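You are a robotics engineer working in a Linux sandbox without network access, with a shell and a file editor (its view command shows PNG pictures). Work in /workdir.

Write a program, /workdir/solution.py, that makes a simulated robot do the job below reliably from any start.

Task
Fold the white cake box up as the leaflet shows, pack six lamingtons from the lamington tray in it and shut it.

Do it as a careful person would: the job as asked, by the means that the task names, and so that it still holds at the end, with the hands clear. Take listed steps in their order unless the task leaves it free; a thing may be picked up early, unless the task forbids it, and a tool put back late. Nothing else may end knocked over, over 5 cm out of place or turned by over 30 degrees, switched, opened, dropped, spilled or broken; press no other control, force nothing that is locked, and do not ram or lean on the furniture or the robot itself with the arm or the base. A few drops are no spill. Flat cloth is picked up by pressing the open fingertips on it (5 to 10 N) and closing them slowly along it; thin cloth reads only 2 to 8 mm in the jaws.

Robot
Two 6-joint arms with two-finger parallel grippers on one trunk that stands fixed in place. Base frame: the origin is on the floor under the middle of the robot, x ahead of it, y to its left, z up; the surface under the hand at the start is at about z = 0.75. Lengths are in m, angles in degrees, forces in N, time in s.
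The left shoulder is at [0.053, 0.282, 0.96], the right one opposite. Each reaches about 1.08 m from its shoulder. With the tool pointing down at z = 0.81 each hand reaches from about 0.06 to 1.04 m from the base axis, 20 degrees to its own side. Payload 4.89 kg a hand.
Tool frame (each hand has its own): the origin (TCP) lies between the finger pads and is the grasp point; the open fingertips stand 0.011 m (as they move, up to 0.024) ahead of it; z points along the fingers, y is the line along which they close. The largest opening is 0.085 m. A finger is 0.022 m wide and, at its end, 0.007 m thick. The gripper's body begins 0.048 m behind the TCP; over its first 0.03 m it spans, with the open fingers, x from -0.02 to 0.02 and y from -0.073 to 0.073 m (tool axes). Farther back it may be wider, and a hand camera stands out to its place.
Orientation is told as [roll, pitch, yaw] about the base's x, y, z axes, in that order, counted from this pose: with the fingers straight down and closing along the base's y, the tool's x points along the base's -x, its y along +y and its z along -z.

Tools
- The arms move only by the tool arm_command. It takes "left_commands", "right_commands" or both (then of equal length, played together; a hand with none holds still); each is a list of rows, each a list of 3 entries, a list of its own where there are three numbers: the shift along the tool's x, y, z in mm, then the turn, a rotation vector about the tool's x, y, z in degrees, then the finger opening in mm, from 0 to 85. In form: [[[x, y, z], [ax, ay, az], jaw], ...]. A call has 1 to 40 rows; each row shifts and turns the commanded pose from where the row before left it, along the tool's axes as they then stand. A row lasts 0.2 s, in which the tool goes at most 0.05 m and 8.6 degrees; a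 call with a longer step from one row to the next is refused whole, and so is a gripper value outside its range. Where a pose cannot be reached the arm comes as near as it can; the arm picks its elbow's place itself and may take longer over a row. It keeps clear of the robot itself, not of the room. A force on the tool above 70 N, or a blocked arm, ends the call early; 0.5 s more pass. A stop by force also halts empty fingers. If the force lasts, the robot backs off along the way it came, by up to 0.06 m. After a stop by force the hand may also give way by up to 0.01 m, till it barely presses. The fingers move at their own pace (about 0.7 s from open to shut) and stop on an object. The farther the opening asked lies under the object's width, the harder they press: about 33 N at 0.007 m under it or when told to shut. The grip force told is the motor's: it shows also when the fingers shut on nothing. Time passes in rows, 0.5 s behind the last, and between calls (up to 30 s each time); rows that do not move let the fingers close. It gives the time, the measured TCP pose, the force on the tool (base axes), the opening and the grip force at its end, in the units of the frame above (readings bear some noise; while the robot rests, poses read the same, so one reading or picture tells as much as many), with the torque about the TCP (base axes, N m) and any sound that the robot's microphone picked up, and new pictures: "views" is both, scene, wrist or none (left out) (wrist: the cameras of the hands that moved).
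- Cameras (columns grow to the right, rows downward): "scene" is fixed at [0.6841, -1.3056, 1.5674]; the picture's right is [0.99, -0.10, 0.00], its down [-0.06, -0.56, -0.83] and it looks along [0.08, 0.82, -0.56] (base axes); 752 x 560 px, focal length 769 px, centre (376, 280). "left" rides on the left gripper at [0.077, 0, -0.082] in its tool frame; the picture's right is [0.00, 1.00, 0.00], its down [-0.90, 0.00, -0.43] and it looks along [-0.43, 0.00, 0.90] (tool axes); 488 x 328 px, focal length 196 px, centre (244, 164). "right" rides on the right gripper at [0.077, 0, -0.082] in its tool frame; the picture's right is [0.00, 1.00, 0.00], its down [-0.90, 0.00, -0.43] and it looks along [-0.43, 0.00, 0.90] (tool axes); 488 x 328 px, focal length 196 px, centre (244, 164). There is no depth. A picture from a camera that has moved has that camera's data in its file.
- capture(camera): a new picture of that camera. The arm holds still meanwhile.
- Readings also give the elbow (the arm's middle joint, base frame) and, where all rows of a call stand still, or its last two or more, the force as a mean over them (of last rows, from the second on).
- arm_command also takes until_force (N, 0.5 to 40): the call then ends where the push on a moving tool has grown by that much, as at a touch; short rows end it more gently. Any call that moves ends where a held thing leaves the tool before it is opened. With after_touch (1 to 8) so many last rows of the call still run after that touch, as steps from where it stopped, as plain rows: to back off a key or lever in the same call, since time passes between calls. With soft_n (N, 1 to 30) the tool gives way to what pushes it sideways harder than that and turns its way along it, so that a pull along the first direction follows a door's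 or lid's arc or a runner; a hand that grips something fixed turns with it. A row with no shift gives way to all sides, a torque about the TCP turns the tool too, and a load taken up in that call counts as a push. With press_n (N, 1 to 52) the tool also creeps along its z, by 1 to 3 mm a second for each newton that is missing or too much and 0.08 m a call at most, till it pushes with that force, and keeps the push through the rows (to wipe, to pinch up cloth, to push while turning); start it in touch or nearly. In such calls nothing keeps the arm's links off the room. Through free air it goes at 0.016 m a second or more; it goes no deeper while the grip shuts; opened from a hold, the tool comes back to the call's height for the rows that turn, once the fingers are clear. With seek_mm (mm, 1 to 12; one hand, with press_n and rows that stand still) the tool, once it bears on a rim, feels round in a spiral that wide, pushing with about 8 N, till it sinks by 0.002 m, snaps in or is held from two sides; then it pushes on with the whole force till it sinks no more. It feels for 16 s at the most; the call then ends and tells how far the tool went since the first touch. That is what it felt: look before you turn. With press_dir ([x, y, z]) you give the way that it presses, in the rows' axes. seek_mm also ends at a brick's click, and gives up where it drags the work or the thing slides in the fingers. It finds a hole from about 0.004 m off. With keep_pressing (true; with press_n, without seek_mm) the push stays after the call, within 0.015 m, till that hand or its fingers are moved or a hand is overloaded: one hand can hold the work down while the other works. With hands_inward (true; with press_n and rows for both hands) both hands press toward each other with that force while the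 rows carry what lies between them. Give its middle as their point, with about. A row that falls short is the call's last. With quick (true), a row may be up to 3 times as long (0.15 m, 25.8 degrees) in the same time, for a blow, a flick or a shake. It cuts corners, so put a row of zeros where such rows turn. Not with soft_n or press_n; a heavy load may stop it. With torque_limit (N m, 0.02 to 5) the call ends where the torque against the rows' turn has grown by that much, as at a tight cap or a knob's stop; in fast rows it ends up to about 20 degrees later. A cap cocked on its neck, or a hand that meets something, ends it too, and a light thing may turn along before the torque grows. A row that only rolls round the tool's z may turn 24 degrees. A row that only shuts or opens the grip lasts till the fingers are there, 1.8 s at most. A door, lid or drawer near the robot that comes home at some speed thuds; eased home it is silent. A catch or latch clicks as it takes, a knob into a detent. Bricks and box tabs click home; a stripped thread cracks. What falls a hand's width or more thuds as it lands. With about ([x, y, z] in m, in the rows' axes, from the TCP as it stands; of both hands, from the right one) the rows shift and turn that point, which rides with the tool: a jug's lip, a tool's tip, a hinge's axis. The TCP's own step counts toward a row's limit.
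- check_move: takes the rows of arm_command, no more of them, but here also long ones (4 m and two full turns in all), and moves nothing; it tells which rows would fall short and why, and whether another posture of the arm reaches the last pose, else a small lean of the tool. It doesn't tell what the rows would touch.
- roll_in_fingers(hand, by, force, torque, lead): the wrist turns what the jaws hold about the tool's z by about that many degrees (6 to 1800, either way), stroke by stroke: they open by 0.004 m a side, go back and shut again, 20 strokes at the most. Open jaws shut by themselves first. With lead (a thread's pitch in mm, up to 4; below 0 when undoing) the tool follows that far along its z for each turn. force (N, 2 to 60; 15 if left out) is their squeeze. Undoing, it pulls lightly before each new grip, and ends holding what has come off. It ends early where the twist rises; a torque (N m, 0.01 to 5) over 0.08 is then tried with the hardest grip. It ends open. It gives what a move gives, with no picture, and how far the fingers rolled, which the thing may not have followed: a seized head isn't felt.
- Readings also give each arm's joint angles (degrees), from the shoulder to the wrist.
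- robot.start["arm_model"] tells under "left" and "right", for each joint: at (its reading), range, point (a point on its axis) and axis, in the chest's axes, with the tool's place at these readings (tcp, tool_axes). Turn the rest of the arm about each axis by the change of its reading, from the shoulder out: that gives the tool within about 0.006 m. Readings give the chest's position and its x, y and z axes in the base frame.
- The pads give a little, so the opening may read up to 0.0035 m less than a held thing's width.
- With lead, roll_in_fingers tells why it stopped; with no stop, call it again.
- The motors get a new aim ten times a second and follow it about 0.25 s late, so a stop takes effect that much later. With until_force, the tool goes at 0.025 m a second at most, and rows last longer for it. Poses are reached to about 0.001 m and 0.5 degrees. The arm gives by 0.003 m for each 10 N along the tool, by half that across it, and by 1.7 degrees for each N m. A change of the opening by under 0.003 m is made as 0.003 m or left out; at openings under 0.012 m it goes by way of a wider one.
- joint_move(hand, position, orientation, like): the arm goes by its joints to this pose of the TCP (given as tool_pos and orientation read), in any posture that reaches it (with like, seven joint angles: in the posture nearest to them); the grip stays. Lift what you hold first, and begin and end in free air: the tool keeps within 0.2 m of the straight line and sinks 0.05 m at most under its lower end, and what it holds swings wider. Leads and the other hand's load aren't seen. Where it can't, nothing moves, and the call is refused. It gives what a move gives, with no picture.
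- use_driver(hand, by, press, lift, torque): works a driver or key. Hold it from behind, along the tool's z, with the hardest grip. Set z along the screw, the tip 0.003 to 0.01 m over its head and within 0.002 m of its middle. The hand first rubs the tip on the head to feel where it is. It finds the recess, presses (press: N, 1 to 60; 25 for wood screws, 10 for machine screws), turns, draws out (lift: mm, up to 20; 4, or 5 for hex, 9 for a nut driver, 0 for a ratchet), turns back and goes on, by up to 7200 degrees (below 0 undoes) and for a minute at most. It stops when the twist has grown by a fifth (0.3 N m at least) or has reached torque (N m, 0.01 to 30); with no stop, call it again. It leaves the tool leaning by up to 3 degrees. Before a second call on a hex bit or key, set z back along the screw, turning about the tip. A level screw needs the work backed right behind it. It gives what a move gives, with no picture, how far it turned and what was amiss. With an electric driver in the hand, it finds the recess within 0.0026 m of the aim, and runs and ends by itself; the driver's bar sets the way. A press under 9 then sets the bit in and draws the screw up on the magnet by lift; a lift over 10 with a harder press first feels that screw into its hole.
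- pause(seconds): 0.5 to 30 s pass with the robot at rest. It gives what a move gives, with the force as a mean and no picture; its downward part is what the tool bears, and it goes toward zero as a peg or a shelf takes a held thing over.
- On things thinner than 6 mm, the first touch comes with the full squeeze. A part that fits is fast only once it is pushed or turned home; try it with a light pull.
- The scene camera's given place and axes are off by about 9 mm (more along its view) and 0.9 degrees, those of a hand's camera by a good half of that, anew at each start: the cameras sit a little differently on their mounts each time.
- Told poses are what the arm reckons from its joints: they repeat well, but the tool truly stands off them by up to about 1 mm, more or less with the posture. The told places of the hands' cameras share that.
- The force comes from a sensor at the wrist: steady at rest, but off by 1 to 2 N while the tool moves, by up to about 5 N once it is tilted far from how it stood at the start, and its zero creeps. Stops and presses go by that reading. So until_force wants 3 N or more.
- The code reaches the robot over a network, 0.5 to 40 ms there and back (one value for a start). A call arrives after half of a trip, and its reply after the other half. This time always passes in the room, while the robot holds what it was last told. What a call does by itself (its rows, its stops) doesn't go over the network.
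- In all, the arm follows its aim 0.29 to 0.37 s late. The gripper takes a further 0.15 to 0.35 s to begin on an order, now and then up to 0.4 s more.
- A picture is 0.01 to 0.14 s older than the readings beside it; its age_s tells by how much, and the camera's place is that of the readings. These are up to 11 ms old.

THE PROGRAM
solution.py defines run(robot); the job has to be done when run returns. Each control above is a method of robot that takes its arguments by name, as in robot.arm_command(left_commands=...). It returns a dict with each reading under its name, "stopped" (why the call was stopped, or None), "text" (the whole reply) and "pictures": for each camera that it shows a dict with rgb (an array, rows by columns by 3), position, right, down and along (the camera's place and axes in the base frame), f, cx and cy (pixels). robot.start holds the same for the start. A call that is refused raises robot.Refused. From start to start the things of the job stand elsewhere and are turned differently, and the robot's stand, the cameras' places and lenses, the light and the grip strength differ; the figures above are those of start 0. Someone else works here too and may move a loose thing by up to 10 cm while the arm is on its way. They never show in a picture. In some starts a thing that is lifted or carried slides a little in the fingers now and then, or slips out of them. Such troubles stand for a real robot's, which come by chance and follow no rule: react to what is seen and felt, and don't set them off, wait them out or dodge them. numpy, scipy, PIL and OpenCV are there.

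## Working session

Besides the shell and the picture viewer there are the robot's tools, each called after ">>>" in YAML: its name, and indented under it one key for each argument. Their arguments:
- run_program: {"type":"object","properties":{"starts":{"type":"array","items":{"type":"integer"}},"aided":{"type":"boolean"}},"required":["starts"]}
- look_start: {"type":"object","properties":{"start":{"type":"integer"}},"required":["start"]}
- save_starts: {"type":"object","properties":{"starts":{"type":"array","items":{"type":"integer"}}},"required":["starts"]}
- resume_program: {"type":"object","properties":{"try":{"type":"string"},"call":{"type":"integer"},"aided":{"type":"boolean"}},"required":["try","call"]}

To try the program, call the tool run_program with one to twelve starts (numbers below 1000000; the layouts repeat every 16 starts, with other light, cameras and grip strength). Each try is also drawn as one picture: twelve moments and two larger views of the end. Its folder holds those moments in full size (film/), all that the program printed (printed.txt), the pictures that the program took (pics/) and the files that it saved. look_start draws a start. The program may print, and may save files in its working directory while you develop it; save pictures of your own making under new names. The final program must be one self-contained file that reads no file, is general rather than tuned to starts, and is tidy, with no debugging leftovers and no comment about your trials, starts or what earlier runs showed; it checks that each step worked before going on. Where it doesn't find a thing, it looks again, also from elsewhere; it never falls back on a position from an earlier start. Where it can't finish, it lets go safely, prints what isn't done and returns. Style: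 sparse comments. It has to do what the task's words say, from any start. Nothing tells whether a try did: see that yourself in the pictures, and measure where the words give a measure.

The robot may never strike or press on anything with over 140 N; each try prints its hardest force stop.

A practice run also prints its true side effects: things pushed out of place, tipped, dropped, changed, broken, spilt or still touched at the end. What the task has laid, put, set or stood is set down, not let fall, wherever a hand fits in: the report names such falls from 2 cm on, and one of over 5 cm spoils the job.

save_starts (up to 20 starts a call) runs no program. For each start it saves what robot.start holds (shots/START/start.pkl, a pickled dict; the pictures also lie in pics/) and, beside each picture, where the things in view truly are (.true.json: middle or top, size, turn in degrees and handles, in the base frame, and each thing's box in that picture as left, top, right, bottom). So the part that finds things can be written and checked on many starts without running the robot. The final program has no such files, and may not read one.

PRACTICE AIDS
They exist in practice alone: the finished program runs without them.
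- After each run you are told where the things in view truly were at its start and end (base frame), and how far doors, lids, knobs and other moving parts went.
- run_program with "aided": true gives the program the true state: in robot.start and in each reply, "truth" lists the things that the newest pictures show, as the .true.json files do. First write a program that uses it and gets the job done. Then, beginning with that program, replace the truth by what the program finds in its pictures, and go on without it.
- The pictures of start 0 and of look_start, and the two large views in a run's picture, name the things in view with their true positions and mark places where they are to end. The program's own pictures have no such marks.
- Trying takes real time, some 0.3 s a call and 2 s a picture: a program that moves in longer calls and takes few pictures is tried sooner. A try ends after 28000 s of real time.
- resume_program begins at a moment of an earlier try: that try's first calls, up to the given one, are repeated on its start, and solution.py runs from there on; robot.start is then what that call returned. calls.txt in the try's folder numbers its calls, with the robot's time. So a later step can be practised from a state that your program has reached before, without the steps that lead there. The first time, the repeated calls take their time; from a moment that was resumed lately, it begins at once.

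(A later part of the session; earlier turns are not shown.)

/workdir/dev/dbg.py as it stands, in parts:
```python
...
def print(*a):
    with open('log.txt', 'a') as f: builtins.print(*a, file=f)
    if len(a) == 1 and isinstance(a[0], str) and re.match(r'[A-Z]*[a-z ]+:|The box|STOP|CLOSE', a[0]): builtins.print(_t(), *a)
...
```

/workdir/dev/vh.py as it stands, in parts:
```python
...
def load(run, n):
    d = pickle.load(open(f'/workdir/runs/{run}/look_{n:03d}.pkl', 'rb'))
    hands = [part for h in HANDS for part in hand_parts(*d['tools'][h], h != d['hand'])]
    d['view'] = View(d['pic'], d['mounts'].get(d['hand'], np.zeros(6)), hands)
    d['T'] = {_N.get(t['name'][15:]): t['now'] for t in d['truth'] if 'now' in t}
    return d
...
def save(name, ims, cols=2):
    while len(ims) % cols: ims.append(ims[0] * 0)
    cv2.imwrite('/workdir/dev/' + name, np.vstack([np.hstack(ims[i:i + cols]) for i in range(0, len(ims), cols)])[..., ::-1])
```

View /tmp/proof.png

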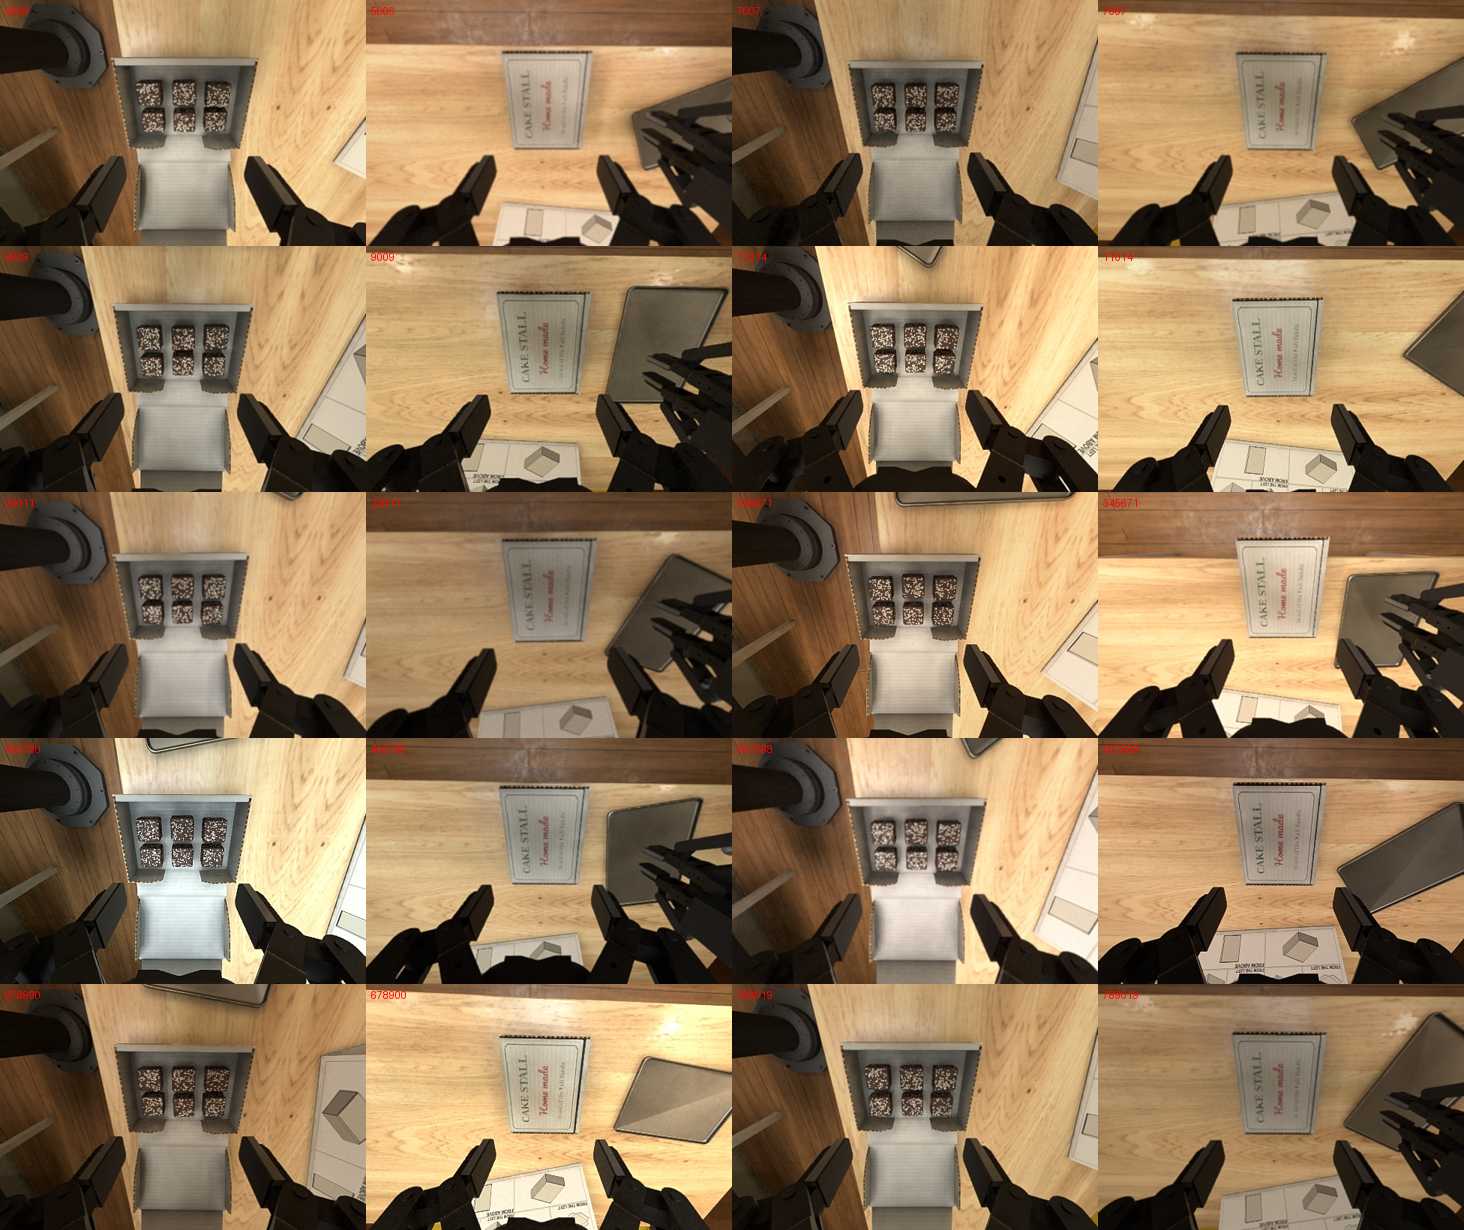

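View /tmp/t.png

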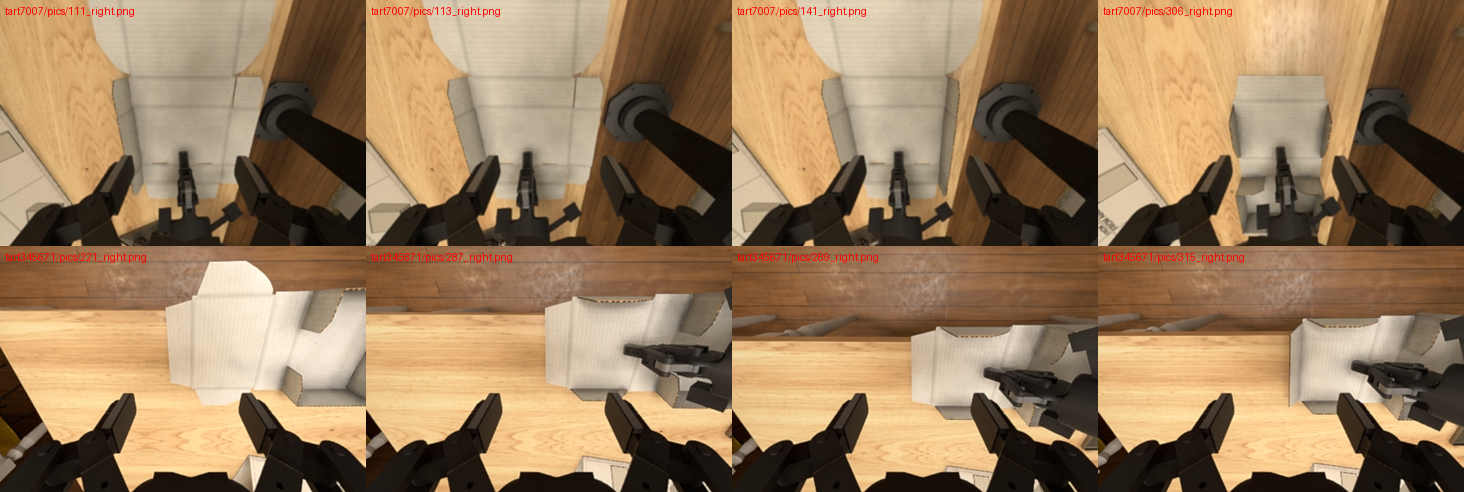

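```bash
cd /workdir; python3 - <<'E'
import glob, json, os
import numpy as np
from PIL import Image, ImageDraw
num=lambda p:int(os.path.basename(p).split('_')[0])
J=lambda p:json.load(open(p[:-4]+'.json'))
W=Image.new('RGB',(366*4,246*4),'white')
for r,s in enumerate(('075_start104','075_start146','076_start345671','076_start789019')):
    A=sorted([p for p in glob.glob(f'runs/{s}/pics/*.png') if num(p)>0],key=num)
    calls=[l.split() for l in open(f'runs/{s}/calls.txt')]
    caps=[i for i,c in enumerate(calls) if c[-1]=='capture']
    assert len(caps)==len(A),(len(caps),len(A))
    low=[i for i,p in enumerate(A) if 'left' in p and J(p)['position'][2]<0.93]
    for i in low:
        if 'right' not in A[i+1]:
            print(s, os.path.basename(A[i]), [(c[1],c[-1]) for c in calls[caps[i]:caps[i+1]+1]])
            nxt=[j for j in low if j>i][0]
            for c,p in enumerate((A[i-1] if 'left' in A[i-1] else A[i-2],A[i],A[nxt-1],A[nxt])):
                im=Image.open(p).convert('RGB').resize((366,246)); ImageDraw.Draw(im).text((5,5),p[14:],fill='red'); W.paste(im,(366*c,246*r))
W.save('/tmp/t.png')
E
```

```text
075_start104 372_left.png [('662.6', 'capture'), ('663.5', 'arm_command'), ('665.7', 'arm_command'), ('667.5', 'arm_command'), ('668.6', 'pause'), ('669.6', 'pause'), ('670.6', 'pause'), ('671.6', 'pause'), ('672.6', 'pause'), ('673.9', 'arm_command'), ('675.1', 'arm_command'), ('678.4', 'arm_command'), ('678.4', 'capture')]
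075_start146 314_left.png [('566.1', 'capture'), ('567.0', 'arm_command'), ('569.3', 'arm_command'), ('571.0', 'arm_command'), ('572.0', 'pause'), ('573.0', 'pause'), ('574.0', 'pause'), ('575.0', 'pause'), ('576.0', 'pause'), ('577.3', 'arm_command'), ('578.5', 'arm_command'), ('581.6', 'arm_command'), ('581.6', 'capture')]
076_start345671 359_left.png [('639.0', 'capture'), ('641.3', 'arm_command'), ('641.3', 'capture')]
076_start789019 281_left.png [('527.7', 'capture'), ('530.7', 'arm_command'), ('530.7', 'capture')]
```

View /tmp/t.png

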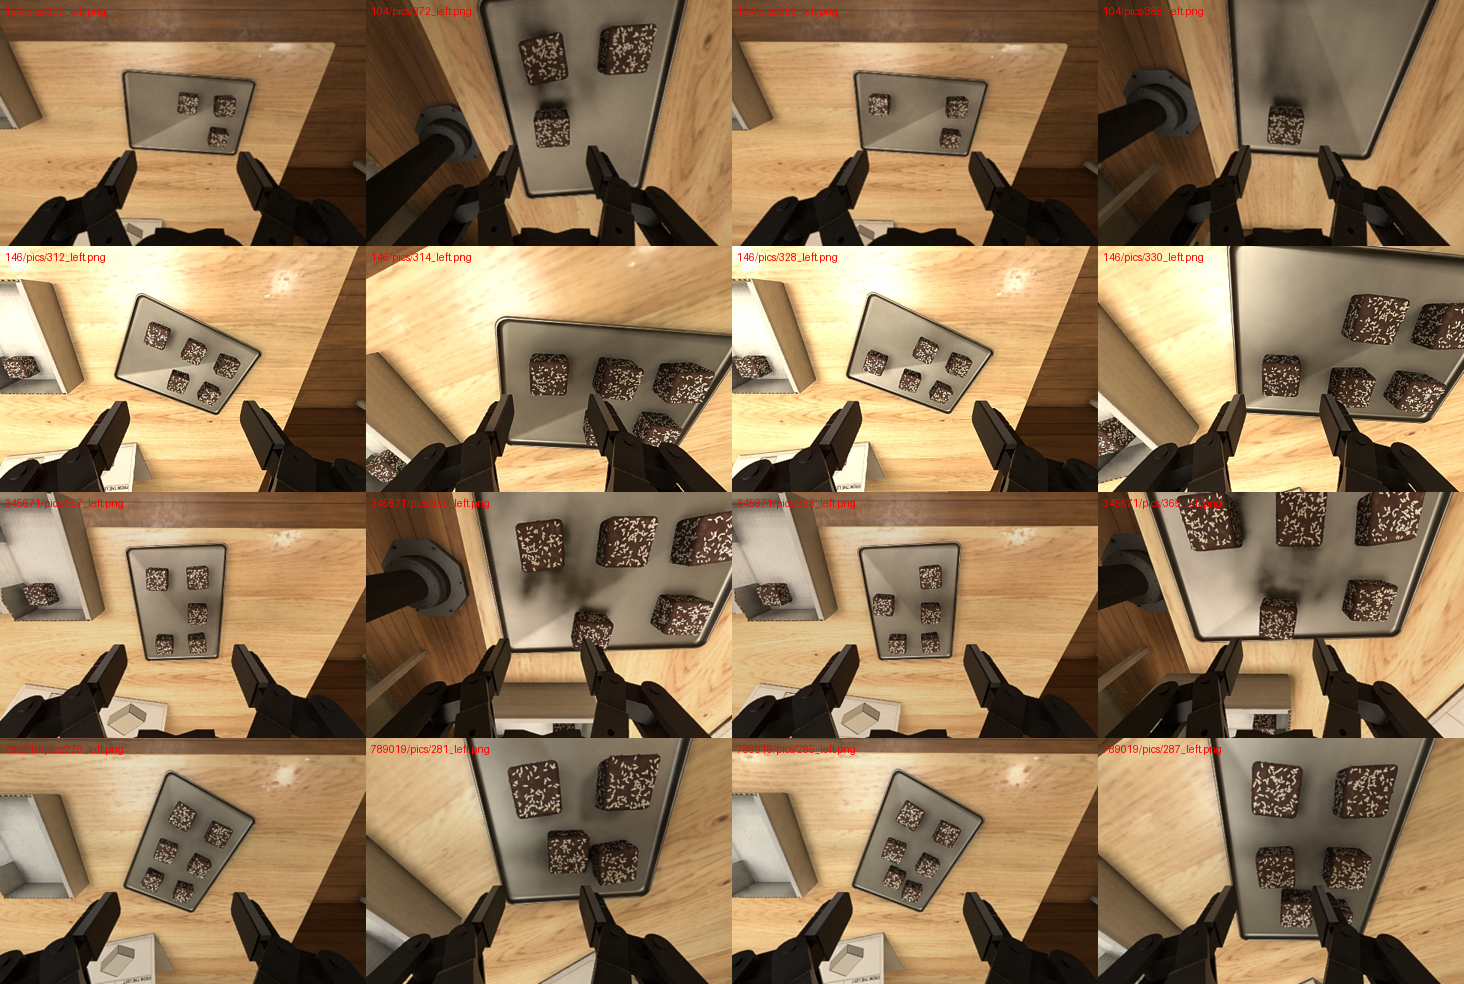

